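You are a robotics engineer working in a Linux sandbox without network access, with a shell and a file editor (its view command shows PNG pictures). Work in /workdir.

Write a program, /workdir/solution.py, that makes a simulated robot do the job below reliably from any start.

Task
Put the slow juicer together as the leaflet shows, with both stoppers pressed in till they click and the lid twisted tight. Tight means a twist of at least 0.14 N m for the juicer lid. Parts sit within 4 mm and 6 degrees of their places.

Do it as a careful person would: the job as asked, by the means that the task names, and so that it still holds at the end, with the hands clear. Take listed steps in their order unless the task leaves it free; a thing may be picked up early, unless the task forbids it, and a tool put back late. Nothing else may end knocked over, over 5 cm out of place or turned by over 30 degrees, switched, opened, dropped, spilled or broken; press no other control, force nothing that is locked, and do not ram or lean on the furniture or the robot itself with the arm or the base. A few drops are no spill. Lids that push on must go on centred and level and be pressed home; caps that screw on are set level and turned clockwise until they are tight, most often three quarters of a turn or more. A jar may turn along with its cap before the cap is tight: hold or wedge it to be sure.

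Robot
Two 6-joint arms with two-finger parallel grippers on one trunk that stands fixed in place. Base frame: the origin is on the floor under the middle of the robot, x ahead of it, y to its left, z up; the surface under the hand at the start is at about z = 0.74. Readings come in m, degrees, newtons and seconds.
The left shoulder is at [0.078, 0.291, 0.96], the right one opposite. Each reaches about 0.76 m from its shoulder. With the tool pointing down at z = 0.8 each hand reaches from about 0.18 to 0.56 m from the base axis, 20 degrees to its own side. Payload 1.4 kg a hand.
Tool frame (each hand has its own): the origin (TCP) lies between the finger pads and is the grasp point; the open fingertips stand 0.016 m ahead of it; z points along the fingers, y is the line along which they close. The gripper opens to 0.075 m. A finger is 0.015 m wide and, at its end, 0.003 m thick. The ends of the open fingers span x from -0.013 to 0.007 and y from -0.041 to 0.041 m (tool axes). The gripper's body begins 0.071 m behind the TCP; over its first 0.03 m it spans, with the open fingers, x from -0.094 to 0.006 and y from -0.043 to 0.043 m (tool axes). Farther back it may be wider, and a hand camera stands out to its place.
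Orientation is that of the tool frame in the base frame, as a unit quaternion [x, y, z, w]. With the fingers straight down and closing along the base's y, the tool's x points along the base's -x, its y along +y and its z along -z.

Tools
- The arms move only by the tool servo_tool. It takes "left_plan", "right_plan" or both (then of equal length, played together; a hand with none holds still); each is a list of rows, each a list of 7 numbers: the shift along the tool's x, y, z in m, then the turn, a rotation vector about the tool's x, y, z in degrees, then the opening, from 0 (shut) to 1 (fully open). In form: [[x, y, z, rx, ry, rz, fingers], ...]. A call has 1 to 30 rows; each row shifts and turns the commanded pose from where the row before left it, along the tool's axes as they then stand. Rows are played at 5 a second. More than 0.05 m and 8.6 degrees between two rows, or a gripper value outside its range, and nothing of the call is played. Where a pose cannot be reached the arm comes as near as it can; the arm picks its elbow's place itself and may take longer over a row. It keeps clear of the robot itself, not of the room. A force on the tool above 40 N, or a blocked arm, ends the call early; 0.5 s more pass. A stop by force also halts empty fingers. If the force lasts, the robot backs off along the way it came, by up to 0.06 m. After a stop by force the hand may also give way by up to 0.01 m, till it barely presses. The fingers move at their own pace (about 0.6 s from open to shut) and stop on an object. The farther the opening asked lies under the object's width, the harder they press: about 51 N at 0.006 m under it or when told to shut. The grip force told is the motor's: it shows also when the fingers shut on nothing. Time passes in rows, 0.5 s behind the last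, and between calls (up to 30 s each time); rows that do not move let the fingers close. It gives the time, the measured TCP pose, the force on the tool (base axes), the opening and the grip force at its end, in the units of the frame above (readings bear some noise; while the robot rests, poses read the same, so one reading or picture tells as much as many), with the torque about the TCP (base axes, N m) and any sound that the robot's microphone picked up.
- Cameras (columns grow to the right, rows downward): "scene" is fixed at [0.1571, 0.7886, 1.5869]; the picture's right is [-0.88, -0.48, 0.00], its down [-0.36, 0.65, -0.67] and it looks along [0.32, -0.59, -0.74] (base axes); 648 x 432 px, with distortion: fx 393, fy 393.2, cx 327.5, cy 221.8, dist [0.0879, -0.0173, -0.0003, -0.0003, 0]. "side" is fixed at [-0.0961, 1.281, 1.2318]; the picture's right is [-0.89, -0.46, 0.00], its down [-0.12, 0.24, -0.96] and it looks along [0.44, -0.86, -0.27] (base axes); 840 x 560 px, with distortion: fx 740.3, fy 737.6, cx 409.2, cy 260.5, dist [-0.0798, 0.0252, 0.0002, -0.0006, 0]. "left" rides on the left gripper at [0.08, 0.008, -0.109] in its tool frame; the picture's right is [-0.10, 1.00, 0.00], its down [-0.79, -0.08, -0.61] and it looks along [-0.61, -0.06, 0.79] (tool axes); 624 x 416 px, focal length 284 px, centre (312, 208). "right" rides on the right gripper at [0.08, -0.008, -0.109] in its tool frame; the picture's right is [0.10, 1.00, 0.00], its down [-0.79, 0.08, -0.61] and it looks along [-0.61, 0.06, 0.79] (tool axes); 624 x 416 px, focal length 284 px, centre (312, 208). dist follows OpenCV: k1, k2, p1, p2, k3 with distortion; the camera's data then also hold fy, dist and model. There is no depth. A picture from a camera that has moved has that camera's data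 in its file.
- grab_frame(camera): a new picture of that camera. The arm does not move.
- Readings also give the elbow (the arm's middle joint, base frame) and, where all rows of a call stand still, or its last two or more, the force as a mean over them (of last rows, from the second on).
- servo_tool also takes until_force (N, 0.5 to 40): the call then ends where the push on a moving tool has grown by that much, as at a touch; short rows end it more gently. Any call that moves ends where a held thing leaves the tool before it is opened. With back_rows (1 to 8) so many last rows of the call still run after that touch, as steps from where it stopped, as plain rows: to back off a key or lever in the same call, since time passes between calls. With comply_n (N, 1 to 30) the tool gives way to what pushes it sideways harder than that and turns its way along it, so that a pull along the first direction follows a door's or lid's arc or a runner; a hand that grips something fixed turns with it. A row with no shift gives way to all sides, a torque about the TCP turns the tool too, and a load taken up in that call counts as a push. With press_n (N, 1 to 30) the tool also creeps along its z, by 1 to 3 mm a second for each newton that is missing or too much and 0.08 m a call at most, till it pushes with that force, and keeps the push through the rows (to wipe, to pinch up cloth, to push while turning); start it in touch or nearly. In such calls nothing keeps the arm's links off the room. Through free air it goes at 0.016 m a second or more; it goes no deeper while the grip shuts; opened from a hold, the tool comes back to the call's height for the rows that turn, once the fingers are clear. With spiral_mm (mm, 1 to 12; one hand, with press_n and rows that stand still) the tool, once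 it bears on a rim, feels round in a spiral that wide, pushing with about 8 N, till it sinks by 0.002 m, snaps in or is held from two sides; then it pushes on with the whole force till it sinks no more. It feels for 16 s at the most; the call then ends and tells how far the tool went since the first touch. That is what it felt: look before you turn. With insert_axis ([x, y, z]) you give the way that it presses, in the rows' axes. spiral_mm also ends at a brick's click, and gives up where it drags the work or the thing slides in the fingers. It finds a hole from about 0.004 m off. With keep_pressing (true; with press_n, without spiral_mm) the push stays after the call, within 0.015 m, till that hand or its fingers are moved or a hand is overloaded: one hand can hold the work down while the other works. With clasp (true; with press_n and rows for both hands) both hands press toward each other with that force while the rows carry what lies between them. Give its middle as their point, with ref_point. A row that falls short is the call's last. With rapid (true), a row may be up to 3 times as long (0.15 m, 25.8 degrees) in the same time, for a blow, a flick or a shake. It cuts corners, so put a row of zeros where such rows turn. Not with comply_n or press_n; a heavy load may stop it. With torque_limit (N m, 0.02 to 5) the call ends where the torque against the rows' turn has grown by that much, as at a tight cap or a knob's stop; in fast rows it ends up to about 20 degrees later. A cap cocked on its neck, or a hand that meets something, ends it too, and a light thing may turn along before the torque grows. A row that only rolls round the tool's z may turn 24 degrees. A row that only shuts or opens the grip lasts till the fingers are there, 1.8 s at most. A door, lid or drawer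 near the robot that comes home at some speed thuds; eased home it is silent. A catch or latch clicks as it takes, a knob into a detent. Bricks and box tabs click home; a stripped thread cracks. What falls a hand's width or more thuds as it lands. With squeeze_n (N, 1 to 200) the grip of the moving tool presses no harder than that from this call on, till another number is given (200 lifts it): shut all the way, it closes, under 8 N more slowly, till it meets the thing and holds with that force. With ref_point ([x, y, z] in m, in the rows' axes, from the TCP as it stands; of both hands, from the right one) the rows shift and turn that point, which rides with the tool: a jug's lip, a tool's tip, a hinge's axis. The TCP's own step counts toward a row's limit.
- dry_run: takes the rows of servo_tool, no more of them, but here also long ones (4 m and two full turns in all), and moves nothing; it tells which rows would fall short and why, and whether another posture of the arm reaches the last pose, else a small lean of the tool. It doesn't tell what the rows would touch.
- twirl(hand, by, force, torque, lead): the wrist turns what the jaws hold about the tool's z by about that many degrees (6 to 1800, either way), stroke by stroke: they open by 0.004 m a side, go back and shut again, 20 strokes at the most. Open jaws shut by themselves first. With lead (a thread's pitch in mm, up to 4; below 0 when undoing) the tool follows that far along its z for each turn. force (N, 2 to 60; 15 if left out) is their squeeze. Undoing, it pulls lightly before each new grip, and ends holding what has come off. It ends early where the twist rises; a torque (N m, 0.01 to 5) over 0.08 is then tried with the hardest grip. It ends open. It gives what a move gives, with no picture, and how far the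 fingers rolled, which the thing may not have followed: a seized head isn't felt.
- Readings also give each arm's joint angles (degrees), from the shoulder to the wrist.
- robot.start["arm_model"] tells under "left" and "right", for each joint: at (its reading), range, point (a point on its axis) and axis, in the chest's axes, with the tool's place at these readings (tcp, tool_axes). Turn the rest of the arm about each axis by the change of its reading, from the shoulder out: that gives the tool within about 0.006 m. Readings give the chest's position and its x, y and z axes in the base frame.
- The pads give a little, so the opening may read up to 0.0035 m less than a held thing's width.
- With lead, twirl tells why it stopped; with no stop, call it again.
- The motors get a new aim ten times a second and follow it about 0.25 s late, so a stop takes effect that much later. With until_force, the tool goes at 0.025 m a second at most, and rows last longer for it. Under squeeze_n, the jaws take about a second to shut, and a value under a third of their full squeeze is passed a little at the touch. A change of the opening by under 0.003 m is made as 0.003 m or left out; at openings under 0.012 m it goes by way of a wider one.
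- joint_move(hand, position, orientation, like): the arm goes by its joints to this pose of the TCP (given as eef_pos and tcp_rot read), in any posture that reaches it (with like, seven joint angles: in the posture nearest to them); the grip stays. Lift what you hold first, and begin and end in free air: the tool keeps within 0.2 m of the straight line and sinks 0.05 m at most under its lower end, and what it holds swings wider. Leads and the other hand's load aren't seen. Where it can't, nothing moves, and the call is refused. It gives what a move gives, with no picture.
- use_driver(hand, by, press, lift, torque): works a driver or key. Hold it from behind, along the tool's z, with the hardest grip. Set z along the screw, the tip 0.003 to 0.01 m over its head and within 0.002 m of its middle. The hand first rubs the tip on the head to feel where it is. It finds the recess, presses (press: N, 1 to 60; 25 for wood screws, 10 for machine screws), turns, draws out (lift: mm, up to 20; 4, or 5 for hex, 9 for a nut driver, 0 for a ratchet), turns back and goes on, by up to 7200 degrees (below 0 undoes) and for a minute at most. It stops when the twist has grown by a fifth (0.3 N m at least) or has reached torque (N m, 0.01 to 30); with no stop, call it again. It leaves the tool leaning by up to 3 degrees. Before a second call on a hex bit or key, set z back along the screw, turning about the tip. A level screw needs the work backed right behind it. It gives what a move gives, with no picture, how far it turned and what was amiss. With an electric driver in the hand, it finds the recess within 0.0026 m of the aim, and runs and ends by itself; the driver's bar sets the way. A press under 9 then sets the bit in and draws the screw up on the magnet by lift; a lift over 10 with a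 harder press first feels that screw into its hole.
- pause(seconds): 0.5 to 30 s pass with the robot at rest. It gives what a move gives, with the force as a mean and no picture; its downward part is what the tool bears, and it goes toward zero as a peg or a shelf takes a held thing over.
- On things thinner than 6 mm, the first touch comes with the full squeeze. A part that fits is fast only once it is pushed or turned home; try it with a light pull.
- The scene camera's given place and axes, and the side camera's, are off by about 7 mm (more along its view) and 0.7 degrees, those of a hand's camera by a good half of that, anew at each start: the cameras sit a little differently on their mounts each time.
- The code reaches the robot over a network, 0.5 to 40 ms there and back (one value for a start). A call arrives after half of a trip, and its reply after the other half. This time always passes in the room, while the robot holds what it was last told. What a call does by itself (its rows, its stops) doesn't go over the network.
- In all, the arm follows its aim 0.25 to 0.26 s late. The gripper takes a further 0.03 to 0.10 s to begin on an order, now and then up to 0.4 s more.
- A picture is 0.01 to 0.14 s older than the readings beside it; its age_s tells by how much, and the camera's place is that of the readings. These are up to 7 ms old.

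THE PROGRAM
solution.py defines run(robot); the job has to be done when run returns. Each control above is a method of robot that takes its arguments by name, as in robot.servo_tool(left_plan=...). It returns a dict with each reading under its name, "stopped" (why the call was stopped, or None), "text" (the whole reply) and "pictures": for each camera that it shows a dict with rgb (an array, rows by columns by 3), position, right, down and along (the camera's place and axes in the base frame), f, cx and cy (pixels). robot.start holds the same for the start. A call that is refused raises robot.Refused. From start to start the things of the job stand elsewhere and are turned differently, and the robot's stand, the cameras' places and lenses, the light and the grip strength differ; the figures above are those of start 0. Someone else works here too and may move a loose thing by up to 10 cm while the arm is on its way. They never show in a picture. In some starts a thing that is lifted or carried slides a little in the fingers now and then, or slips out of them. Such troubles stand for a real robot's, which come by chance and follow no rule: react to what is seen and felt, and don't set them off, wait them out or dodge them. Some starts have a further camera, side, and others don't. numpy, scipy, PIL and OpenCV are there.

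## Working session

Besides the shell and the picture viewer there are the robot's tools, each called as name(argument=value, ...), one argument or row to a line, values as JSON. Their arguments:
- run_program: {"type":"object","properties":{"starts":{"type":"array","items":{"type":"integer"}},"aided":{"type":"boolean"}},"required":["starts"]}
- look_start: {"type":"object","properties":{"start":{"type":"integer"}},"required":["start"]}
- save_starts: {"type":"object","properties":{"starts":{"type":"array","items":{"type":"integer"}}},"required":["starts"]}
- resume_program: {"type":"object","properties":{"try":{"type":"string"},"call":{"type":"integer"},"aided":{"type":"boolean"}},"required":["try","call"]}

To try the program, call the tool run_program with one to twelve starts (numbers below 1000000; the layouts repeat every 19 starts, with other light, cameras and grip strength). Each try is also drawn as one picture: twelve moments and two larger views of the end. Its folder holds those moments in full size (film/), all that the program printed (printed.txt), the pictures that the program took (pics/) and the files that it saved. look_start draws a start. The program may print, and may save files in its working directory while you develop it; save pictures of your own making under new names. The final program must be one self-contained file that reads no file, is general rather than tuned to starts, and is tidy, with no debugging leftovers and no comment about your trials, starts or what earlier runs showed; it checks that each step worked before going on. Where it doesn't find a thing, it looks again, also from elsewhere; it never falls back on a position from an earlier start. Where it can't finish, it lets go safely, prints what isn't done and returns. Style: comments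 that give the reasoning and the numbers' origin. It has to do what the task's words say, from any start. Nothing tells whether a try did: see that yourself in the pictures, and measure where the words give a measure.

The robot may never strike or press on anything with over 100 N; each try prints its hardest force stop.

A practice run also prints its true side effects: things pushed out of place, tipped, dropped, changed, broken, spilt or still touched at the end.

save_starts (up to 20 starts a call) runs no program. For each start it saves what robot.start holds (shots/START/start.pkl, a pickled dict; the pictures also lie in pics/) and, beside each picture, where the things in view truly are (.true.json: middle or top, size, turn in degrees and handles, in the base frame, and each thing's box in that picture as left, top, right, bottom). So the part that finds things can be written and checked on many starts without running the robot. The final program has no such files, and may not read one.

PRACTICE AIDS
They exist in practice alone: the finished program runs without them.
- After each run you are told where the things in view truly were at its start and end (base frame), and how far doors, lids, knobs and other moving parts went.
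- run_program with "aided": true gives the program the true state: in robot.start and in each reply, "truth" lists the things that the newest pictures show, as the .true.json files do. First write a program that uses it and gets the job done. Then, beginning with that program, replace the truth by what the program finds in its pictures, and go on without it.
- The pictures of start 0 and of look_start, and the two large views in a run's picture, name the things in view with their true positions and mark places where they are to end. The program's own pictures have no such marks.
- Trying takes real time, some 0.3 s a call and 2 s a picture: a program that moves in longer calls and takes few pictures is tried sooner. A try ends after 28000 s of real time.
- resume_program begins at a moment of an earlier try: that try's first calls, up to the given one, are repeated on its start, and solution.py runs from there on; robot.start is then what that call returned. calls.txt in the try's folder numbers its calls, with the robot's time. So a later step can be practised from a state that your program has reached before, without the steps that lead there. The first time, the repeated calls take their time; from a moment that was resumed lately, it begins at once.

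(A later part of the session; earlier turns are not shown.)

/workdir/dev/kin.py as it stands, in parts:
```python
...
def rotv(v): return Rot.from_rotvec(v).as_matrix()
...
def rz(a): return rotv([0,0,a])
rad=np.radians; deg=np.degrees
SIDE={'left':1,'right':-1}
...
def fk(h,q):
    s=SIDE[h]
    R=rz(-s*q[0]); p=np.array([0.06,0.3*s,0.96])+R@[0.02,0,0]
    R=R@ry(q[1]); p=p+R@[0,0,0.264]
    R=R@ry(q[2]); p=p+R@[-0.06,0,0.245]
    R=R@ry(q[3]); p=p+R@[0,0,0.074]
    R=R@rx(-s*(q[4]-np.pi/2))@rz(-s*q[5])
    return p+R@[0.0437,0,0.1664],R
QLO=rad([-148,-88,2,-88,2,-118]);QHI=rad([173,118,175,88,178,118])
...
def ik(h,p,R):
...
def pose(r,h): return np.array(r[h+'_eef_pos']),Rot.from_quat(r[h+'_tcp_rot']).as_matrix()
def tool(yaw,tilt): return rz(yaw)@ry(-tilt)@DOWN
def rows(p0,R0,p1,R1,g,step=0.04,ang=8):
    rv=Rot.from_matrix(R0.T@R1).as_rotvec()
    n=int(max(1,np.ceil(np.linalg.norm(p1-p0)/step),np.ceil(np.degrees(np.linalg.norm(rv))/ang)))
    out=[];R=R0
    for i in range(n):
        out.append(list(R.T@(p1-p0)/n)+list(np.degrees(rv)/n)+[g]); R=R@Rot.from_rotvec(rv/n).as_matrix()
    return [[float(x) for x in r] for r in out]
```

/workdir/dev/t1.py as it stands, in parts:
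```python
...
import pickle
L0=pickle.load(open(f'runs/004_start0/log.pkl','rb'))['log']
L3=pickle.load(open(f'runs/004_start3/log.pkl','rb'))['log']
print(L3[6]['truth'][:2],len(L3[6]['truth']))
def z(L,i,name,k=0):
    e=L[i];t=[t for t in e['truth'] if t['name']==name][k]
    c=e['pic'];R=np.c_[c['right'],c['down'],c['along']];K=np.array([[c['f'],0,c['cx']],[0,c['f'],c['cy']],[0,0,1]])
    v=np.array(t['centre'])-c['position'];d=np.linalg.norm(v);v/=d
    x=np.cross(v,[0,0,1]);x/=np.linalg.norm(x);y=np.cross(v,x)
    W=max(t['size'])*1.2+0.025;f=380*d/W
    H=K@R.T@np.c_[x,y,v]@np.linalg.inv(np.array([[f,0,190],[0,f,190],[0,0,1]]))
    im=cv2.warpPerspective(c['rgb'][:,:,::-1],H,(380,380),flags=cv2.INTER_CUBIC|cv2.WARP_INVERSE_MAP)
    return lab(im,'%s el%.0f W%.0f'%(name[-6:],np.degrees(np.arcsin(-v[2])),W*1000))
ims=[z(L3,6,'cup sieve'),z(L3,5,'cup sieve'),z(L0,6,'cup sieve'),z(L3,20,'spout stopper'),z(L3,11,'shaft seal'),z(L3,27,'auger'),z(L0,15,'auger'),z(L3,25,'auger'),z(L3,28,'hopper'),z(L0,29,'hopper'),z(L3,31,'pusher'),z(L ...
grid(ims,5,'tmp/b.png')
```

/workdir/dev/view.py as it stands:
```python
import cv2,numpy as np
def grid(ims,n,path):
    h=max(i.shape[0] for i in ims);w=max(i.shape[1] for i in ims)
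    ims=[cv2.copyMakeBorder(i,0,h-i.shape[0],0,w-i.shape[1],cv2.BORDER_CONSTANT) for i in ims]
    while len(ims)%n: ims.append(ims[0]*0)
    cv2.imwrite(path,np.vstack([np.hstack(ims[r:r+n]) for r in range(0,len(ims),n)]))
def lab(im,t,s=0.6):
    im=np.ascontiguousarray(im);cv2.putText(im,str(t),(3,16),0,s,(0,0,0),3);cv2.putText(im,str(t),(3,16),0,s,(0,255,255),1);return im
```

View /workdir/tmp/a.png

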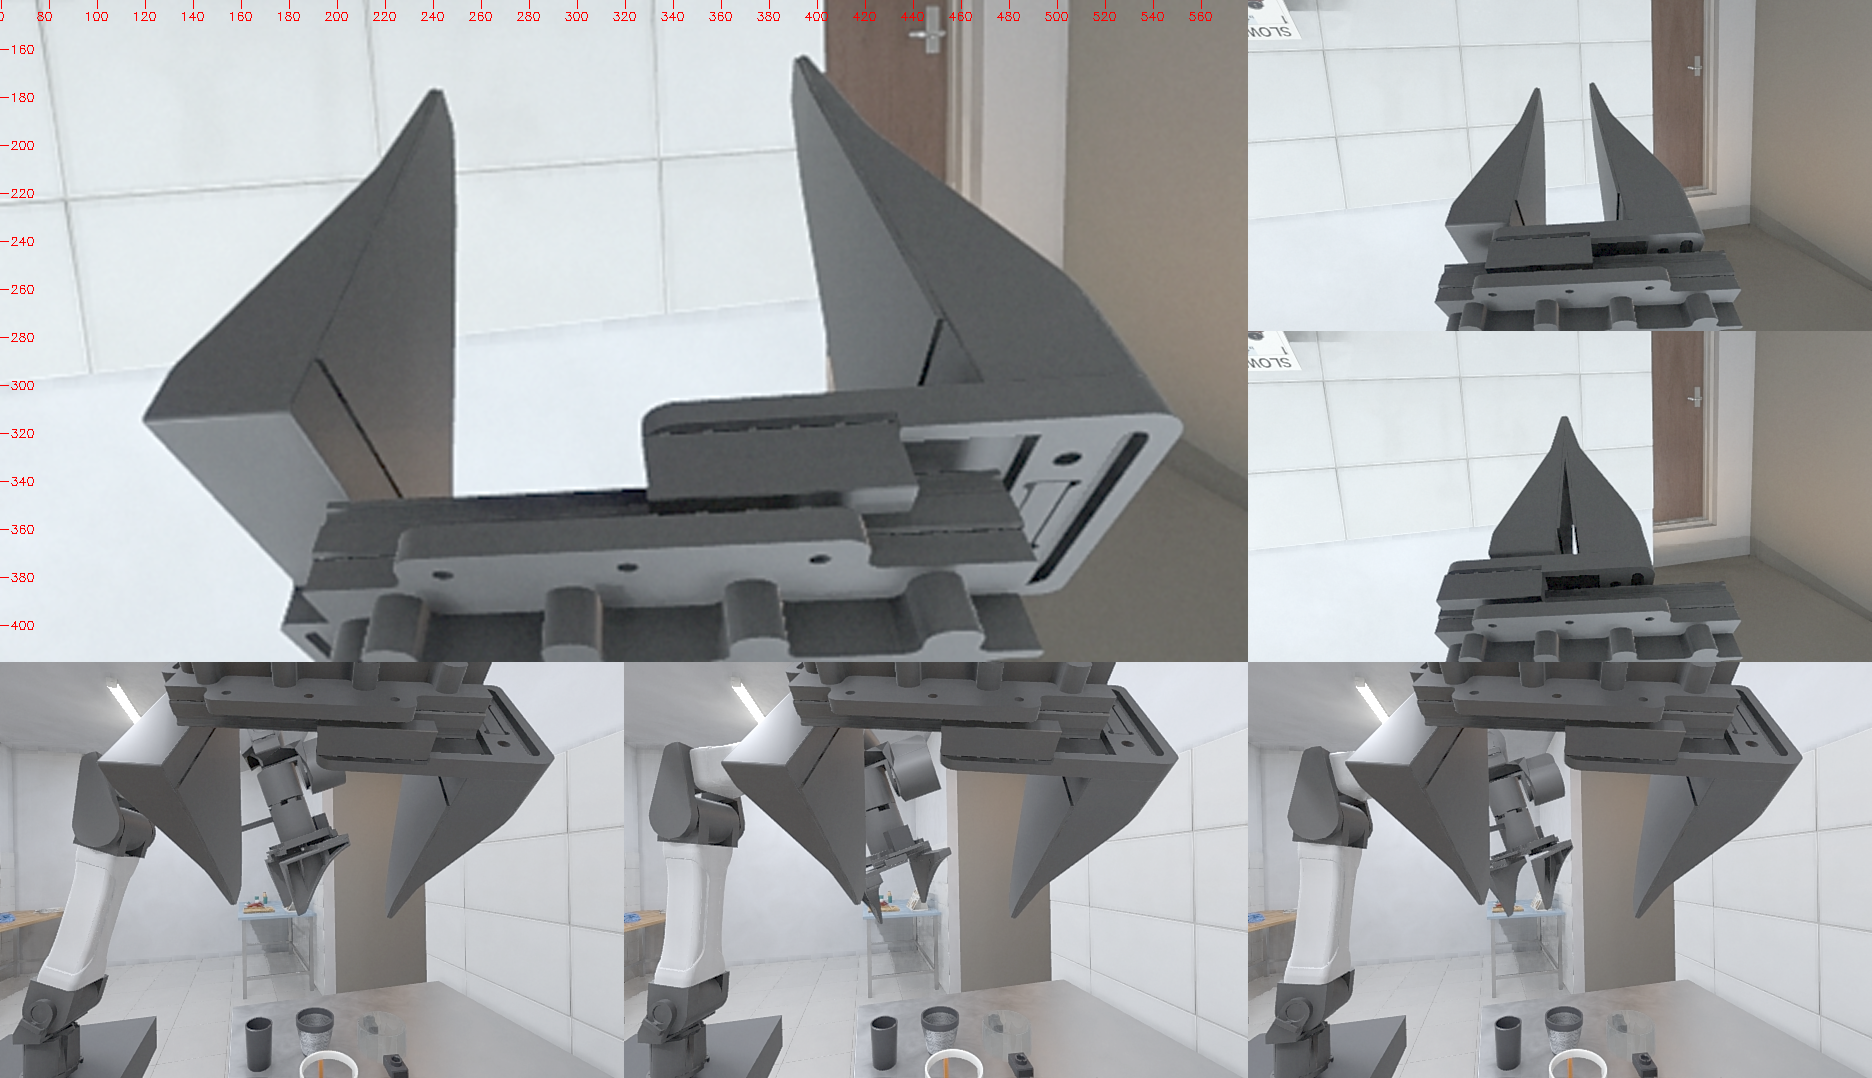

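```bash
cd /workdir && cat > dev/vis0.py <<'E'
import cv2, numpy as np
from kin import *
# colours (r,g,b) relative to a table of 0.5
PAINT=dict(table=(.5,.5,.5),black=(.2,.2,.2),red=(.58,.14,.14),orange=(.85,.5,.14),green=(.22,.55,.24),
           white=(.82,.82,.79),brown=(.42,.25,.14),mesh=(.42,.43,.45),steel=(.4,.4,.4),clear=(.5,.53,.52))
PAINT_ID={k:i for i,k in enumerate(PAINT)}
OPP=np.array([[1/3,1/3,1/3],[.7,-.7,0],[.35,.35,-.7]])
PAINT_YUV=np.array(list(PAINT.values()))@OPP.T
CLEAR=PAINT_ID['clear']
def unit(v): return v/np.linalg.norm(v,axis=-1,keepdims=True)
def hom(R=np.eye(3),p=(0,0,0)):
    T=np.eye(4);T[:3,:3]=R;T[:3,3]=p;return T
def inv(T): return hom(T[:3,:3].T,-T[:3,:3].T@T[:3,3])
def apply(T,P): return np.asarray(P)@T[:3,:3].T+T[:3,3]
def nudge(d): return hom(rotv(d[3:]),d[:3])
def twist(T): return np.r_[T[:3,3],Rot.from_matrix(T[:3,:3]).as_rotvec()]

class Shape:
    def __init__(s):
        s.cones=np.zeros((0,8));s.boxes=np.zeros((0,7));s.cuts=np.zeros((0,6))
    def lathe(s,paint,prof,at=0,sharp=True):
        p=np.reshape(prof,(-1,2))/1000
        for a,b in zip(p,p[1:]): s.cones=np.vstack([s.cones,[at/1000,0,*a,*b,PAINT_ID[paint],sharp]])
        return s
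    def box(s,paint,x,y,z):
        s.boxes=np.vstack([s.boxes,[*np.sort(np.c_[x,y,z],0).ravel()/1000,PAINT_ID[paint]]]);return s
    def cut(s,x,y,z):
        s.cuts=np.vstack([s.cuts,np.sort(np.c_[x,y,z],0).ravel()/1000]);return s
    def is_cut(s,P):
        out=np.zeros(P.shape[:-1],bool)
        for c in s.cuts: out|=np.all((P>c[:3])&(P<c[3:]),-1)
        return out
    def bound(s):
        c=s.cones;b=s.boxes
        h=max(c[:,[3,5]].max(),b[:,5].max(initial=0))
        r=max((abs(c[:,0])+c[:,[2,4]].max(1)).max(),np.linalg.norm(np.maximum(-b[:,:2],b[:,3:5]),axis=1).max(initial=0))
        return np.array([0,0,h/2]),np.hypot(r,h/2)
    def cast(s,o,D):
        """depth, paint, normal, face id of first opaque hit"""
        n=len(D);best=np.full(n,np.inf);paint=np.zeros(n,int);N=np.zeros((n,3));face=np.full(n,-1)
        def take(t,k,pt,normal):
            i=np.nonzero(t<best)[0]
            if len(s.cuts) and len(i): i=i[~s.is_cut(o+D[i]*t[i,None])]
            if len(i):
                best[i]=t[i];paint[i]=pt;face[i]=k[i] if np.ndim(k) else k;N[i]=normal(i)
        with np.errstate(all='ignore'):
            for k,(cx,cy,r0,z0,r1,z1,pt,_) in enumerate(s.cones):
                if pt==CLEAR: continue
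                ox,oy=o[0]-cx,o[1]-cy
                if abs(z1-z0)<1e-6:
                    t=(z0-o[2])/D[:,2];r=np.hypot(ox+t*D[:,0],oy+t*D[:,1])
                    take(np.where((t>0)&((r-r0)*(r-r1)<=0),t,np.inf),k,pt,lambda i:[0,0,1]);continue
                sl=(r1-r0)/(z1-z0);ro=r0+sl*(o[2]-z0);rd=sl*D[:,2]
                a=D[:,0]**2+D[:,1]**2-rd**2;b=ox*D[:,0]+oy*D[:,1]-ro*rd;root=np.sqrt(b*b-a*(ox*ox+oy*oy-ro*ro))
                for t in ((-b-root)/a,(-b+root)/a):
                    z=o[2]+t*D[:,2]
                    take(np.where((t>0)&((z-z0)*(z-z1)<=0),t,np.inf),k,pt,
                         lambda i:unit(np.c_[ox+t[i]*D[i,0],oy+t[i]*D[i,1],-sl*(ro+t[i]*rd[i])]))
            for k,b in enumerate(s.boxes):
                t0,t1=(b[:3]-o)/D,(b[3:6]-o)/D
                near=np.minimum(t0,t1);t=near.max(1);ax=near.argmax(1)
                take(np.where((t>0)&(t<np.maximum(t0,t1).min(1)),t,np.inf),100+3*k+ax,b[6],lambda i:np.eye(3)[ax[i]])
        N*=-np.sign((N*D).sum(1))[:,None]
        return best,paint,N,face
    def outline(s,eye,step,spec=None):
        """candidate edge points; spec lets the same samples be rebuilt for another shape"""
        new=spec is None
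        if new: spec=[]
        P,T,C=[],[],[];it=iter(spec)
        def count(L):
            if not new: return next(it)
            n=int(np.ceil(L/step));spec.append(n);return n
        def line(a,b,pt,ok=True):
            n=count(np.linalg.norm(b-a)*ok)
            if n: P.append(a+np.outer((np.arange(n)+.5)/n,b-a));T.append(np.tile(unit(b-a),(n,1)));C.append(np.full(n,pt))
        seen=set()
        for cx,cy,r0,z0,r1,z1,pt,sharp in s.cones:
            if not sharp: continue
            for r,z in ((r0,z0),(r1,z1)):
                key=(cx,round(r,7),round(z,7))
                n=count(2*np.pi*r*(key not in seen));seen.add(key)
                if n:
                    a=np.arange(n)*2*np.pi/n
                    P.append(np.c_[cx+r*np.cos(a),cy+r*np.sin(a),np.full(n,z)]);T.append(np.c_[-np.sin(a),np.cos(a),0*a]);C.append(np.full(n,pt))
            if abs(z1-z0)>1e-6:
                c=(r0+(r1-r0)/(z1-z0)*(eye[2]-z0))/np.hypot(eye[0]-cx,eye[1]-cy)
                for sg in (-1,1):
                    a=np.arctan2(eye[1]-cy,eye[0]-cx)+sg*np.arccos(np.clip(c,-1,1));u=np.array([np.cos(a),np.sin(a),0])
                    line([cx,cy,z0]+r0*u,[cx,cy,z1]+r1*u,pt,abs(c)<.95)
        for b in s.boxes:
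            for ax in range(3):
                for i in (0,3):
                    for j in (0,3):
                        p=b[:3].copy();p[(ax+1)%3]=b[(ax+1)%3+i];p[(ax+2)%3]=b[(ax+2)%3+j];q=p.copy();q[ax]=b[ax+3]
                        line(p,q,b[6])
        return np.vstack(P),np.vstack(T),np.concatenate(C).astype(int),spec

class View:
    def __init__(s,pic):
        rgb=pic['rgb'];s.f=pic['f'];s.c=np.array([pic['cx'],pic['cy']],float)
        if 'dist' in pic:
            K=np.array([[s.f,0,s.c[0]],[0,pic['fy'],s.c[1]],[0,0,1]]);K2=K.copy();K2[1,1]=s.f
            rgb=cv2.undistort(rgb,K,np.array(pic['dist']),None,K2)
        s.c=s.c-0.5
        s.rgb=rgb;s.T=hom(Rot.from_matrix(np.c_[pic['right'],pic['down'],pic['along']]).as_matrix(),pic['position'])
        x=rgb.astype(np.float32);sm=x[::4,::4].reshape(-1,3);y=sm.mean(1)
        grey=np.median(sm[y>np.percentile(y,45)],0)
        s.yuv=cv2.transform(x*(0.55/grey).astype(np.float32),OPP)
        s.free=np.ones(rgb.shape[:2],bool)
    def px(s,P): return P[...,:2]/P[...,2:]*s.f+s.c
    def usable(s,uv):
        h,w=s.free.shape;i=np.round(uv).astype(int)
        ok=(i[:,0]>2)&(i[:,1]>2)&(i[:,0]<w-3)&(i[:,1]<h-3)
        ok[ok]=s.free[i[ok,1],i[ok,0]]
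        return ok

def cast_all(scene,D):
    """scene: list of (shape, pose in camera)"""
    n=len(D);best=np.full(n,np.inf);paint=np.zeros(n,int);N=np.zeros((n,3));face=np.full(n,-1)
    for k,(sh,T) in enumerate(scene):
        c,r=sh.bound();c=apply(T,c)
        i=np.nonzero((c@c-(D@c)**2<r*r))[0]
        if not len(i): continue
        t,pt,nn,f=sh.cast(inv(T)[:3,3],D[i]@T[:3,:3])
        j=t<best[i];i=i[j];best[i]=t[j];paint[i]=pt[j];N[i]=nn[j];face[i]=f[j]+1000*k
    return best,paint,N,face

def edges(view,scene,k,spacing=4):
    sh,T=scene[k];eye=inv(T)[:3,3];c,r=sh.bound();dist=np.linalg.norm(eye-c)
    P,tan,own,spec=sh.outline(eye,spacing*dist/view.f)
    idx=np.arange(len(P))
    Q=apply(T,P);ok=(Q[:,2]>0.03)&~sh.is_cut(P)
    ok[ok]=view.usable(view.px(Q[ok]))
    idx=idx[ok];Q=Q[ok];tc=tan[ok]@T[:3,:3].T;own=own[ok]
    d=np.linalg.norm(Q,axis=1);side=np.cross(Q/d[:,None],tc);fore=np.linalg.norm(side,axis=1);side/=np.maximum(fore,1e-9)[:,None]
    off=side*(0.8*d/view.f)[:,None]
    ta,pa,na,fa=cast_all(scene,unit(Q+off));tb,pb,nb,fb=cast_all(scene,unit(Q-off))
    near=np.minimum(ta,tb);clear=own==CLEAR
    mine=np.where(ta<tb,fa,fb)//1000==k
    ok=(near>d-0.006)&(fore>0.3)&(clear|mine&(near<d+0.012)&((fa!=fb)|(abs(np.nan_to_num(ta-tb,posinf=1,neginf=1))>0.004)))
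    shade=lambda p,n:PAINT_YUV[p]*np.where(p>0,0.8+0.3*n[:,2],1)[:,None]
    w=shade(pa,na)-shade(pb,nb)
    w[:,0]*=np.where(np.linalg.norm(w[:,1:],axis=1)>0.1,0.4,1)
    w[clear]=0
    ok&=clear|(np.linalg.norm(w,axis=1)>0.02)
    uv=view.px(Q);t2=view.px(Q+tc*1e-4)-uv;n2=unit(np.c_[-t2[:,1],t2[:,0]]+1e-12)
    n2*=np.sign(((view.px(Q+off)-uv)*n2).sum(1))[:,None]
    return dict(P=P[idx[ok]],uv=uv[ok],n=n2[ok],w=w[ok],idx=idx[ok],spec=spec,eye=eye,clear=clear[ok],same=(pa==pb)[ok])

def peaks(view,e,reach):
    """strength profile along each normal"""
    t=np.arange(-reach-1.5,reach+1.6,0.5);uv,n=e['uv'],e['n'];tg=np.c_[-n[:,1],n[:,0]]
    prof=0
    for a in (-1.3,0,1.3):
        g=((uv+a*tg)[:,None]+n[:,None]*t[None,:,None]).astype(np.float32)
        prof=prof+cv2.remap(view.yuv,g[...,0],g[...,1],cv2.INTER_LINEAR,borderMode=cv2.BORDER_REPLICATE)/3
    d=prof[:,4:]-prof[:,:-4];d=(d[:,:-2]+2*d[:,1:-1]+d[:,2:])/4;t=t[3:-3]
    mag=np.linalg.norm(e['w'],axis=1)
    r=np.einsum('ntc,nc->nt',d,e['w']/np.maximum(mag,1e-9)[:,None])
    r[e['clear']]=np.linalg.norm(d[e['clear']],axis=2)
    need=np.where(e['clear'],0.02,np.clip(0.25*mag,0.02,0.08))
    a,b,c=r[:,:-2],r[:,1:-1],r[:,2:]
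    top=(b>a)&(b>=c)&(b>0.3*need[:,None])
    pos=t[1:-1]+0.25*(a-c)/np.where(top,a-2*b+c,-1)
    x=(b/need[:,None])**2
    return pos,np.where(top,x/(1+x),0)
def match(pos,st,pred,sig):
    sc=st*np.exp(-0.5*((pos-pred[:,None])/sig)**2);j=sc.argmax(1);i=np.arange(len(j))
    return pos[i,j],sc[i,j]
def shift_search(view,e,reach):
    if not hasattr(view,'gx'):
        b=cv2.GaussianBlur(view.yuv,(0,0),1.3)
        view.gx=cv2.Sobel(b,-1,1,0,scale=1/8);view.gy=cv2.Sobel(b,-1,0,1,scale=1/8)
    m=reach+2;gx=cv2.copyMakeBorder(view.gx,m,m,m,m,0);gy=cv2.copyMakeBorder(view.gy,m,m,m,m,0)
    S=np.zeros((2*reach+1,2*reach+1),np.float32);cnt=0
    for (u,v),n,w,cl,sm in zip(np.round(e['uv']).astype(int)+m,e['n'],e['w'],e['clear'],e['same']):
        if cl or sm: continue
        sl=np.s_[v-reach:v+reach+1,u-reach:u+reach+1];mag=np.linalg.norm(w)
        r=(gx[sl]*np.float32(n[0])+gy[sl]*np.float32(n[1]))@(w/mag).astype(np.float32)
        S+=np.clip(r/max(0.15*mag,0.01),-0.3,1);cnt+=1
    j=np.unravel_index(S.argmax(),S.shape)
    return np.array([j[1]-reach,j[0]-reach]),S[j]/max(cnt,1),cnt
E
cat > dev/shapes0.py <<'E'
from vis0 import *
PAR=dict(
 cup=dict(rb=24.5,rt=28.2,ri=25.7),
 sieve=dict(rb=17.5,rm=21.5,zm=10,ro=28.8,zo=16,ri=25.5,rmi=20,zmi=11),
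 seal=dict(ro=13.8,ri=7,h=8),
 stopper=dict(rs=7.5,zs=6,ro=12,zc=18.5,rt=10.5),
 cage=dict(ro=49.5,ri=45,zt=55,rbo=49.5,rbi=43,zb=6,w=3.5,wo=3.,pi=45.5,po=49,oi=45.5,oo=49),
 screen=dict(ro=43,ri=38.5,zr=65,rm=41,rb=29,zb=4,rb2=29.5,rh=16),
 auger=dict(rb=19,zb=5,rs=8,zs=68,zc=86,rt=6.5),
 hopper=dict(ro=42.5,ri=39,zr=35,rn=25,zn=17,rb=25,rh=19),
 pusher=dict(rb=16,zf=52,zg=56,rf=22,rh=11,zc=92,rt=8),
 lid=dict(ro=58.3,ri=55,zr=11,rw=53,zw=40,rc=21,zc=58,rci=18.5),
 bowl=dict(ro=54,ri=51,rb=53,x0=53,wp=18,wj=13,hp=22,hj=22,xs=82,rs=11,rsi=8,zs=29,rh=9,xe=100),
 base=dict(zt=8,r=61,zr=112,zd=124,zm=131,ro=61,ri=56,rs=7,zs=138,rx=5.5,xc=97,rco=31,rci=27,zc=13,wp=21,wj=16,lx=135,ly=70))
def build(name,p):
    from types import SimpleNamespace
    p=SimpleNamespace(**p);s=Shape()
    if name in('cup','glass'):
        c='black' if name=='cup' else 'clear'
        s.lathe(c,[p.rb,0,p.rt,85,p.ri,85])
        if name=='cup': s.lathe(c,[p.ri,85,p.rb-2.5,3,0,3],sharp=False)
    if name=='sieve':
        s.lathe('mesh',[p.rb,0,p.rm,p.zm]).lathe('green',[p.rm,p.zm,p.ro,p.zo,p.ro,25,p.ri,25,p.rmi,p.zmi]).lathe('mesh',[p.rmi,p.zmi,p.rb-1,1,0,1],sharp=False)
    if name=='seal': s.lathe('orange',[p.ro,0,p.ro,p.h,p.ri,p.h,p.ri,0])
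    if name=='stopper': s.lathe('orange',[p.rs,0,p.rs,p.zs,p.ro,p.zs,p.ro,p.zc,p.rt,20,0,20])
    if name=='cage':
        s.lathe('white',[p.ro,p.zt,p.ro,66,p.ri,66,p.ri,p.zt,p.ro,p.zt]).lathe('white',[p.rbo,0,p.rbo,p.zb,p.rbi,p.zb,p.rbi,0])
        for g in(1,-1):
            s.box('white',(g*p.pi,g*p.po),(-p.w,p.w),(p.zb,p.zt)).box('orange',(-p.wo,p.wo),(g*p.oi,g*p.oo),(p.zb,p.zt))
    if name=='screen':
        s.lathe('black',[p.rb2,0,p.rb,p.zb]).lathe('mesh',[p.rb,p.zb,p.rm,p.zr]).lathe('black',[p.rm,p.zr,p.ro,p.zr,p.ro,78,p.ri,78]).lathe('black',[p.ri,78,p.ri,p.zr,p.rb-2,p.zb,p.rh,p.zb],sharp=False)
    if name=='auger':
        s.lathe('brown',[p.rb,0,p.rb,p.zb]).lathe('brown',[p.rb,p.zb,29,45,27,54,p.rs,p.zs],sharp=False).lathe('brown',[p.rs,p.zs,p.rs,p.zc,p.rt,88,0,88])
    if name=='hopper':
        s.lathe('red',[p.rb,0,p.rn,p.zn,p.ro,p.zr,p.ro,44,p.ri,44]).lathe('red',[p.ri,44,p.rh,p.zn,p.rh,0],sharp=False)
    if name=='pusher':
        s.lathe('black',[p.rb,0,p.rb,p.zf,p.rf,p.zf,p.rf,p.zg,p.rh,p.zg,p.rh,p.zc,p.rt,96,0,96])
    if name=='lid':
        s.lathe('black',[p.ro,0,p.ro,p.zr,p.ri,p.zr,p.ri,0]).lathe('clear',[p.rw,p.zr,p.rw,p.zw,p.rc,p.zc,p.rc,105,p.rci,105])
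    if name=='bowl':
        s.lathe('clear',[p.rb,0,p.ro,58,p.ri,58])
        for g,w,h in((-1,p.wp,p.hp),(1,p.wj,p.hj)):
            s.box('black',(g*p.x0,g*p.xe),(-w,w),(0,h)).lathe('black',[p.rs,h,p.rs,p.zs,p.rsi,p.zs,p.rsi,h],at=g*p.xs)
    if name=='base':
        s.box('black',(-p.lx,p.lx),(-p.ly,p.ly),(0,p.zt)).lathe('red',[p.r,p.zt,p.r,p.zr]).lathe('black',[p.r,p.zr,p.ro,p.zm,p.ri,p.zm,p.ri,p.zd,p.rs,p.zd])
        s.lathe('steel',[p.rs,p.zd,p.rs,p.zs,p.rx,p.zs,p.rx,157,0,157])
        for g,w in((-1,p.wp),(1,p.wj)):
            s.lathe('black',[p.rco,p.zt,p.rco,p.zc,p.rci,p.zc,p.rci,p.zt],at=g*p.xc).cut((g*40,g*70),(-w,w),(p.zd+.3,140))
    return s
KIND={'juicer base':'base','juice cup':'glass','pulp cup':'cup','cup sieve':'sieve','juicer bowl':'bowl','shaft seal':'seal','wiper cage':'cage','juicing screen':'screen','auger':'auger','hopper':'hopper','pusher':'pusher','spout stopper':'stopper','juicer lid':'lid'}
def par_of(kind,par): return par['cup' if kind=='glass' else kind]
def truth_things(truth):
    return [(KIND[t['name']],hom(rz(rad(t['yaw'])),[t['centre'][0],t['centre'][1],t['foot_top_z'][0]])) for t in truth if t['name'] in KIND]
def crude_mask(view,h):
    pts=np.array([(228,160),(260,160),(262,335),(315,335),(315,295),(392,288),(378,150),(408,150),(570,300),(570,416),(60,416),(95,300)]) if h=='left' else \
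        np.array([(218,155),(252,155),(232,285),(300,290),(305,335),(380,335),(385,168),(420,168),(570,350),(570,416),(40,416),(45,320)])
    m=np.ones(view.free.shape,np.uint8);cv2.fillPoly(m,[pts],0);view.free=m>0
def draw(view,es,z=2):
    im=cv2.resize(view.rgb[:,:,::-1],None,fx=z,fy=z,interpolation=cv2.INTER_CUBIC)
    for e in es:
        for uv,cl,sm in zip(e['uv'],e['clear'],e['same']):
            cv2.circle(im,tuple(np.round(((uv+.5)*z-.5)*4).astype(int)),3,(255,255,0) if cl else (255,0,255) if sm else (0,255,255),-1,cv2.LINE_AA,2)
    return im
E
cat > dev/cal1.py <<'E'
import sys;sys.path.insert(0,'dev')
from shapes0 import *
from view import *
import pickle,time,os
from scipy.optimize import least_squares
def scene_of(T,things,SH): return [(SH[k],inv(T)@W) for k,W in things]
def coarse(view,things,SH):
    sc=scene_of(view.T,things,SH);obs=[]
    for k in range(len(sc)):
        e=edges(view,sc,k,5)
        if len(e['P'])<10: continue
        sh,s,cnt=shift_search(view,e,45)
        if cnt>12 and s>0.3:
            P=apply(things[k][1],e['P'].mean(0));obs.append((P,view.px(apply(inv(view.T),P))+sh,s*min(1,cnt/60)))
    if len(obs)<1: return None
    def res(d):
        Ti=inv(view.T@nudge(d))
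        return np.r_[np.concatenate([(view.px(apply(Ti,P))-uv)*w/2 for P,uv,w in obs]),d[:3]/0.015,d[3:]/0.07]
    d=least_squares(res,np.zeros(6),loss='soft_l1',x_scale=0.01).x
    d=least_squares(res,d,loss='cauchy',f_scale=1.5,x_scale=0.01).x
    return view.T@nudge(d)
def fine(view,T,things,SH,sigs=(5,3,2,1.5,1)):
    for sig in sigs:
        sc=scene_of(T,things,SH);E=[]
        for k in range(len(sc)):
            e=edges(view,sc,k)
            if len(e['P'])<8: continue
            e['k']=k;e['pos'],e['st']=peaks(view,e,int(2*sig)+1);E.append(e)
        if not E: return T,E,np.zeros((6,6))
        Q=np.vstack([apply(sc[e['k']][1],e['P']) for e in E]);n=np.vstack([e['n'] for e in E])
        pos=np.vstack([e['pos'] for e in E]);st=np.vstack([e['st']*np.where(e['clear']|e['same'],0.3,1)[:,None] for e in E])
        g=np.c_[n*view.f/Q[:,2:],-(n*Q[:,:2]).sum(1)*view.f/Q[:,2]**2]
        J=-np.c_[g,np.cross(Q,g)];d=np.zeros(6)
        for it in range(4):
            m,w=match(pos,st,J@d,sig);H=J.T@(J*w[:,None])
            d=np.linalg.solve(H+np.diag([1/.003**2]*3+[1/.01**2]*3),J.T@(w*m))
        T=T@nudge(d)
        for e in E:
            uv=view.px(apply(inv(T)@things[e['k']][1],e['P']));e['m'],e['wt']=match(e['pos'],e['st'],((uv-e['uv'])*e['n']).sum(1),sig)
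            e['tgt']=e['uv']+e['n']*e['m'][:,None];e['uv']=uv
    return T,E,H
def load(runs):
    out=[]
    for r in runs:
        for e in pickle.load(open(f'runs/{r}/log.pkl','rb'))['log']:
            v=View(e['pic']);crude_mask(v,e['h']);v.e=e;v.things=truth_things(e['truth']);v.run=r;out.append(v)
    return out
def shapes(par): return {k:build(k,par_of(k,par)) for k in KIND.values()}
if __name__=='__main__':
    V=load(['004_start0','004_start3']);SH=shapes(PAR);Ts=[];ims=[]
    t0=time.time()
    for i,v in enumerate(V):
        T=coarse(v,v.things,SH)
        if T is None: T=v.T
        T,E,H=fine(v,T,v.things,SH);Ts.append(T)
        d=T@inv(v.T)
        print(i,v.e['h'][0],np.round((T[:3,3]-v.T[:3,3])*1000),np.round(deg(twist(d)[3:]),1),round(np.concatenate([e['wt'][~e['same']&~e['clear']] for e in E]).mean(),2),end=' | ' if i%2==0 else '\n')
        if i in(9,14,15,41,48,65): ims.append(draw(v,E,1.5)[:400][::-1,::-1])
    print(time.time()-t0)
    pickle.dump(Ts,open('tmp/Ts.pkl','wb'));grid(ims,2,'tmp/a.png')
E
python3 -W ignore dev/cal1.py
```

```text
0 l [-11.   7.   2.] [1.9 0.2 1.4] 0.52 | 1 l [-15.   4.  -5.] [1.7 0.2 1.9] 0.46
2 l [ 2. -1. 10.] [ 1.4  1.7 -0.8] 0.52 | 3 l [-2. -3.  7.] [ 1.7  1.7 -0.1] 0.49
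4 l [3. 3. 3.] [ 3.   0.2 -0.6] 0.53 | 5 l [1. 4. 6.] [ 2.9 -0.1 -0.1] 0.57
6 l [1. 7. 5.] [2.3 0.7 0.4] 0.52 | 7 l [-5. -4.  7.] [1.  2.3 0.7] 0.44
8 l [ 4. -1. 11.] [ 1.3  2.  -0.6] 0.56 | 9 l [-1. -4.  8.] [1.5 2.1 0.1] 0.54
10 l [-6. -2.  4.] [0.5 1.8 0.8] 0.55 | 11 l [-1. -7.  6.] [ 0.1  2.  -0. ] 0.65
12 l [-7. -7.  4.] [-0.3  1.9  0.8] 0.54 | 13 l [ 4. -0. 10.] [ 2.4  0.9 -0.9] 0.51
14 l [-0.  0.  8.] [ 2.5  1.2 -0.1] 0.49 | 15 l [-4.  3.  4.] [1.5 1.5 0.7] 0.49
16 l [-0.  0.  6.] [ 2.5 -0.8 -0.3] 0.63 | 17 l [-0.  3.  6.] [ 2.9  0.1 -0.3] 0.53
18 l [-2.  7.  5.] [1.9 1.2 0.6] 0.56 | 19 l [ 7.  3. 10.] [ 2.5  0.3 -0.7] 0.53
20 l [2. 5. 5.] [ 3.1 -0.5 -0.1] 0.57 | 21 l [1. 7. 5.] [1.9 1.3 0.1] 0.57
22 r [  3.  -7. -28.] [ 4.9  3.8 -4.4] 0.14 | 23 r [  8.  -7. -10.] [-5.2 -1.8  0.4] 0.38
24 r [ 6. -9. -6.] [-0.6  2.   5. ] 0.61 | 25 r [12. -8. -6.] [-1.8  1.9  4.2] 0.52
26 r [  1. -17.  -7.] [-4.2  2.9  3.1] 0.52 | 27 r [19. -9. -6.] [-2.9  0.8  4.8] 0.51
28 r [20. -0. -4.] [-3.6 -0.1  4.5] 0.48 | 29 r [14. -4. -4.] [-2.7  1.6  4. ] 0.63
30 r [  5. -17.  -6.] [-4.4  2.7  3.1] 0.48 | 31 r [19. -4. -5.] [-3.2  0.7  4.2] 0.49
32 r [ 13. -17.  -4.] [-5.6  1.4  3.2] 0.44 | 33 r [ 11.  -7. -13.] [-3.2  2.2  4.2] 0.39
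34 r [ 11. -14.  -7.] [-5.4  1.9  2.6] 0.42 | 35 l [-12.   3.  -1.] [-0.4  1.6  1.4] 0.51
36 l [-5.  2. -3.] [-0.5  1.5  0.4] 0.51 | 37 l [ 6. -6.  6.] [-0.3  0.9  1.7] 0.55
38 l [ 6. -4.  3.] [-0.8  0.5  1.1] 0.56 | 39 l [ 1. -3.  3.] [0.9 0.9 1.4] 0.49
40 l [ 2. -1.  3.] [0.7 0.9 1.1] 0.49 | 41 l [-4.  1.  3.] [-0.7  2.4  0.8] 0.5
42 l [ 1. -5. -6.] [-0.4  2.6  1.3] 0.54 | 43 l [-1. -5.  0.] [-1.6  1.3  1.1] 0.47
44 l [ 4. -1.  5.] [0.2 1.4 1.2] 0.53 | 45 l [ 3. -1.  3.] [0.2 0.7 1.1] 0.55
46 l [-5. -4.  2.] [-1.4  1.6  1.2] 0.52 | 47 l [ 4. -2.  3.] [-0.1  1.2  1.1] 0.56
48 l [ 5. -1.  5.] [-0.4  1.4  1.1] 0.56 | 49 l [-2. -4.  1.] [-1.4  1.3  0.8] 0.48
50 l [ 6. -7.  2.] [-0.4  0.6  1.6] 0.55 | 51 l [ 5. -2.  2.] [-0.9  0.6  1.3] 0.6
52 l [-1. -8.  1.] [-1.5  0.6  0.9] 0.5 | 53 l [ 4. -1.  3.] [0.2 1.  1.1] 0.52
54 l [ 1. -2.  3.] [0.3 1.  0.9] 0.49 | 55 l [-5. -1.  3.] [-0.9  2.1  1. ] 0.48
56 r [  2. -11.  -5.] [-1.6  2.8 -2.3] 0.55 | 57 r [ 3. -8. -4.] [-1.   5.4 -2. ] 0.46
58 r [5. 9. 3.] [ 1.8  4.7 -3.3] 0.6 | 59 r [ 7.  0. -1.] [ 1.8  3.7 -2.3] 0.51
60 r [15. -4.  6.] [-3.2  4.7 -2.8] 0.47 | 61 r [ 6. -8.  5.] [-2.2  5.1 -2.7] 0.49
62 r [ 11. -12.  -0.] [-2.3  3.3 -1.9] 0.51 | 63 r [ 7. -1. -1.] [ 2.   3.8 -1.9] 0.41
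64 r [ 5. -0.  4.] [-1.   4.4 -3. ] 0.5 | 65 r [5. 2. 4.] [ 0.4  5.2 -2.7] 0.55
66 r [ 8. -4. -7.] [-0.3  3.2 -1.9] 0.58 | 67 r [14. -3.  8.] [-2.2  4.2 -2.8] 0.45
68 r [ 6. -3.  4.] [-1.3  5.2 -2.6] 0.49 | 69 r [ 7. -4. -1.] [ 0.9  4.3 -1.8] 0.46
20.680631160736084
```

View /workdir/tmp/a.png

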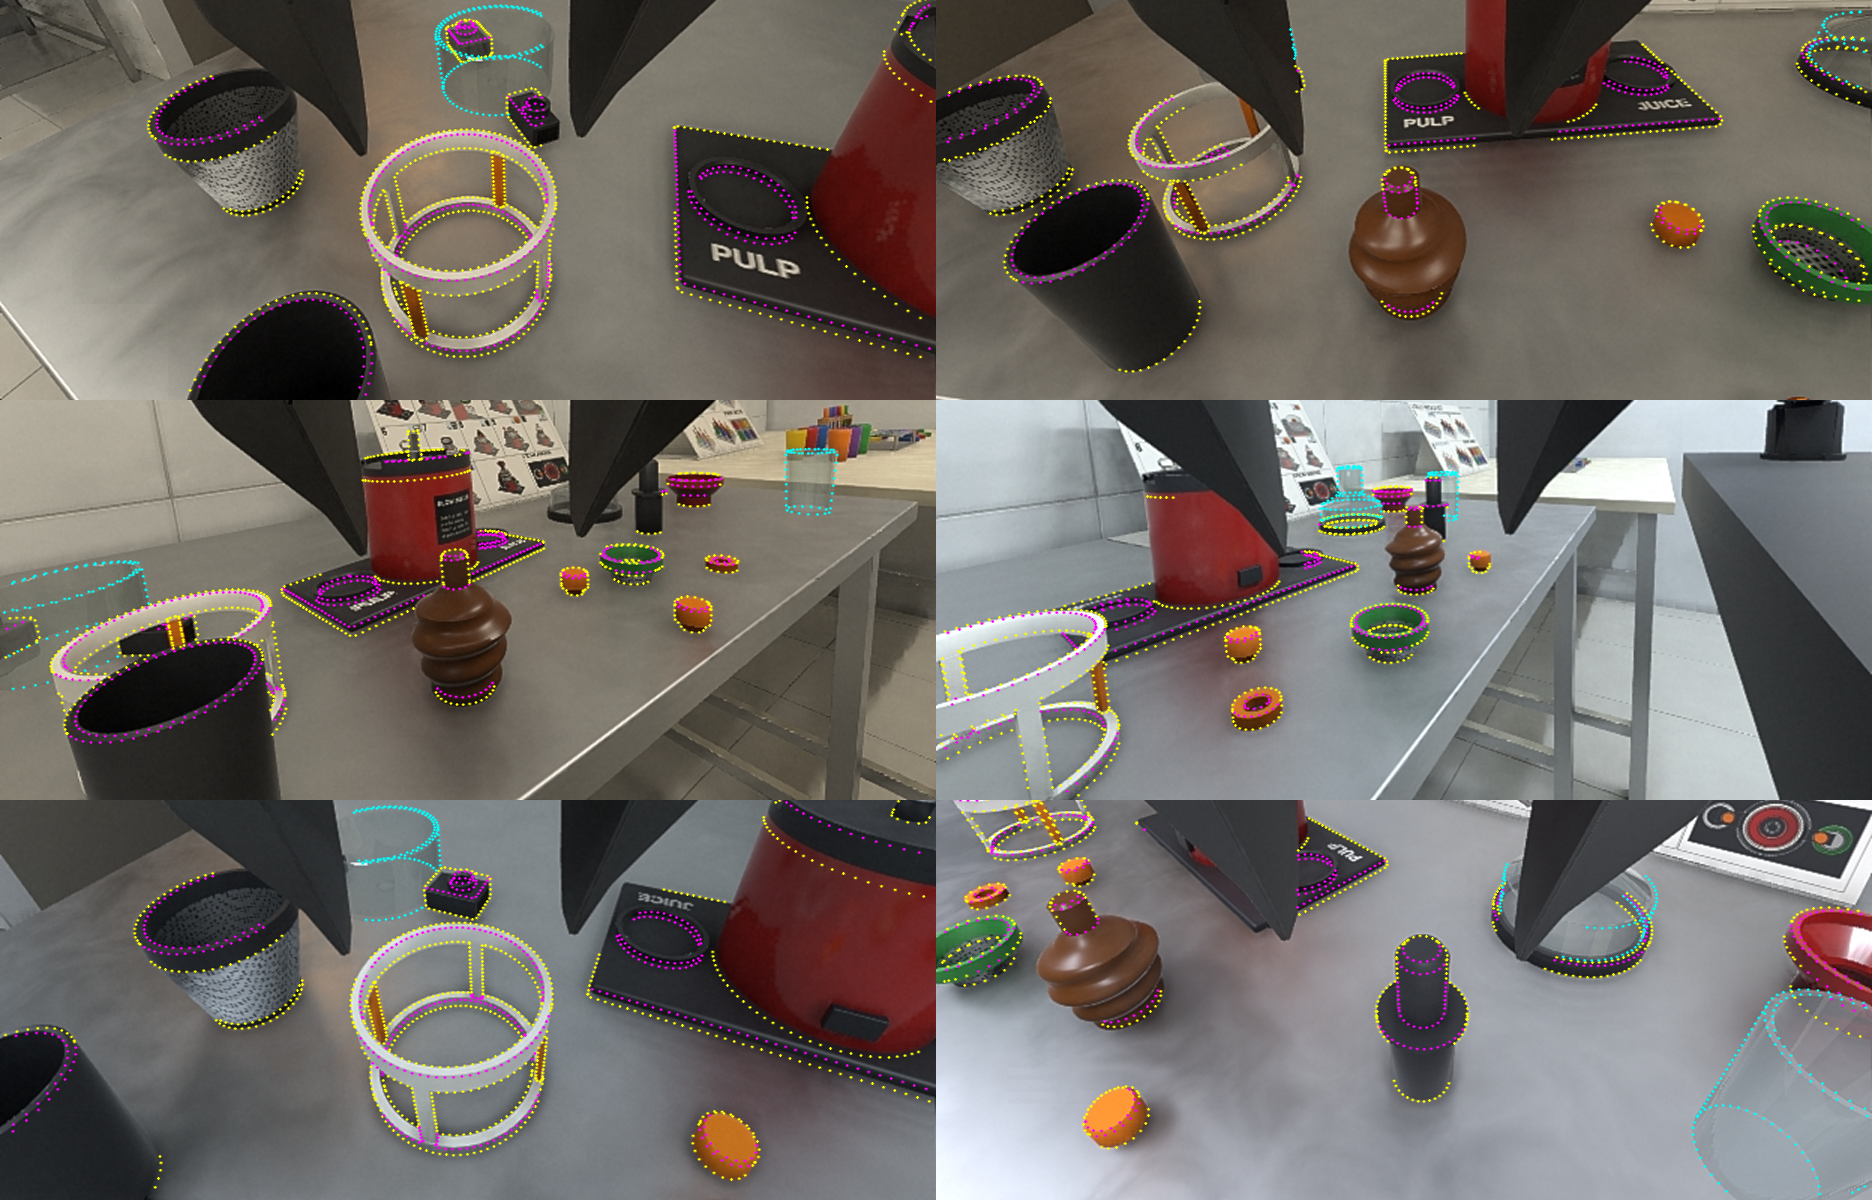

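```bash
cd /workdir && cat > dev/exp4.py <<'E'
import pickle
def feasible(h,p,R,m=4):
    q=ik(h,p,R)
    return q is not None and np.all(q>QLO+rad(m)) and np.all(q<QHI-rad(m)) and q[2]>rad(28)
def run(robot):
    rng=np.random.default_rng(int(robot.start['left_eef_pos'][0]*1e4))
    cur={h:pose(robot.start,h) for h in SIDE}
    log=[]
    tr=[t for t in robot.start['truth'] if t['name']!='juicer leaflet']
    base=np.array([t for t in tr if t['name']=='juicer base'][0]['centre'])
    def clear(h,p,R):
        for P in (p,p+R@[0.08,0,-0.109],p+R@[0,0.06,-0.06],p+R@[0,-0.06,-0.06]):
            if P[2]<(0.935 if np.linalg.norm((P-base)[:2])<0.12 else 0.885) or P[0]<0.16 or P[0]>0.63: return False
        return p[1]*SIDE[h]>-0.08
    def path(h,p1,R1):
        q0,q1=ik(h,*cur[h]),ik(h,p1,R1)
        n=int(np.ceil(deg(abs(q1-q0)).max()/4))+1
        return [fk(h,q0+(q1-q0)*(i+1)/n) for i in range(n)]
    def go(h,p1,R1,g=1.0):
        pl=[];p,R=cur[h]
        for a,b in path(h,p1,R1):
            pl+=rows(p,R,a,b,g);p,R=a,b
        for i in range(0,len(pl),30):
            r=robot.servo_tool(**{h+'_plan':pl[i:i+30]})
        if r['stopped'] or 'out of reach' in r['text']: print('STOP',r['stopped'],[k for k in r if 'reach' in k])
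        cur[h]=(p1,R1)
        pm,Rm=pose(r,h)
        if np.linalg.norm(pm-p1)>0.006: cur[h]=(pm,Rm);print('off',np.linalg.norm(pm-p1))
        return r
    for h in SIDE:
        go(h,np.array([0.28,0.5*SIDE[h],1.03]),tool(0.7*SIDE[h],0))
    for h in SIDE:
        s=SIDE[h]
        want=[t for t in tr if t['centre'][1]*s>-0.05 and t['name']!='juicer base']*2+[t for t in tr if t['name']=='juicer base']*6+[t for t in tr if t['name'] in ('juicer bowl','juicer lid') and t['centre'][1]*s>0]*3
        for k in rng.permutation(len(want)):
            t=want[k]
            for tries in range(400):
                c=np.array(t['centre'])
                if t['name']=='juicer base': c+=rz(rad(t['yaw']))@[rng.choice([-0.09,0,0.09]),0,rng.uniform(-0.05,0.05)]
                az=np.arctan2(c[1]-0.3*s,c[0]-0.06)+rad(rng.uniform(-50,50));tilt=rng.uniform(-10,55)
                R=tool(az,rad(tilt))
                el=rad(rng.uniform(62,75)-tilt); v=rz(az)@[np.cos(el),0,-np.sin(el)]
                cam=c-v*rng.uniform(0.15,0.2+tries/2000); p=cam-R@[0.08,0.007*s,-0.109]
                if clear(h,p,R) and feasible(h,p,R) and all(clear(h,*x) for x in path(h,p,R)): break
            else: continue
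            r=go(h,p,R)
            g=robot.grab_frame(camera=h)
            log.append(dict(name=t['name'],h=h,r={k:v for k,v in r.items() if k not in('text','truth')},pic=g['pictures'][h],truth=g['truth'],cmd=cur[h]))
        pc,Rc=cur[h]
        go(h,np.array([0.28,0.5*s,1.03]),tool(0.7*s,0))
    pickle.dump(dict(log=log,start=robot.start),open('log.pkl','wb'))
    print(len(log))
E
cat dev/kin.py dev/exp4.py > solution.py
```

```text
(no output)
```

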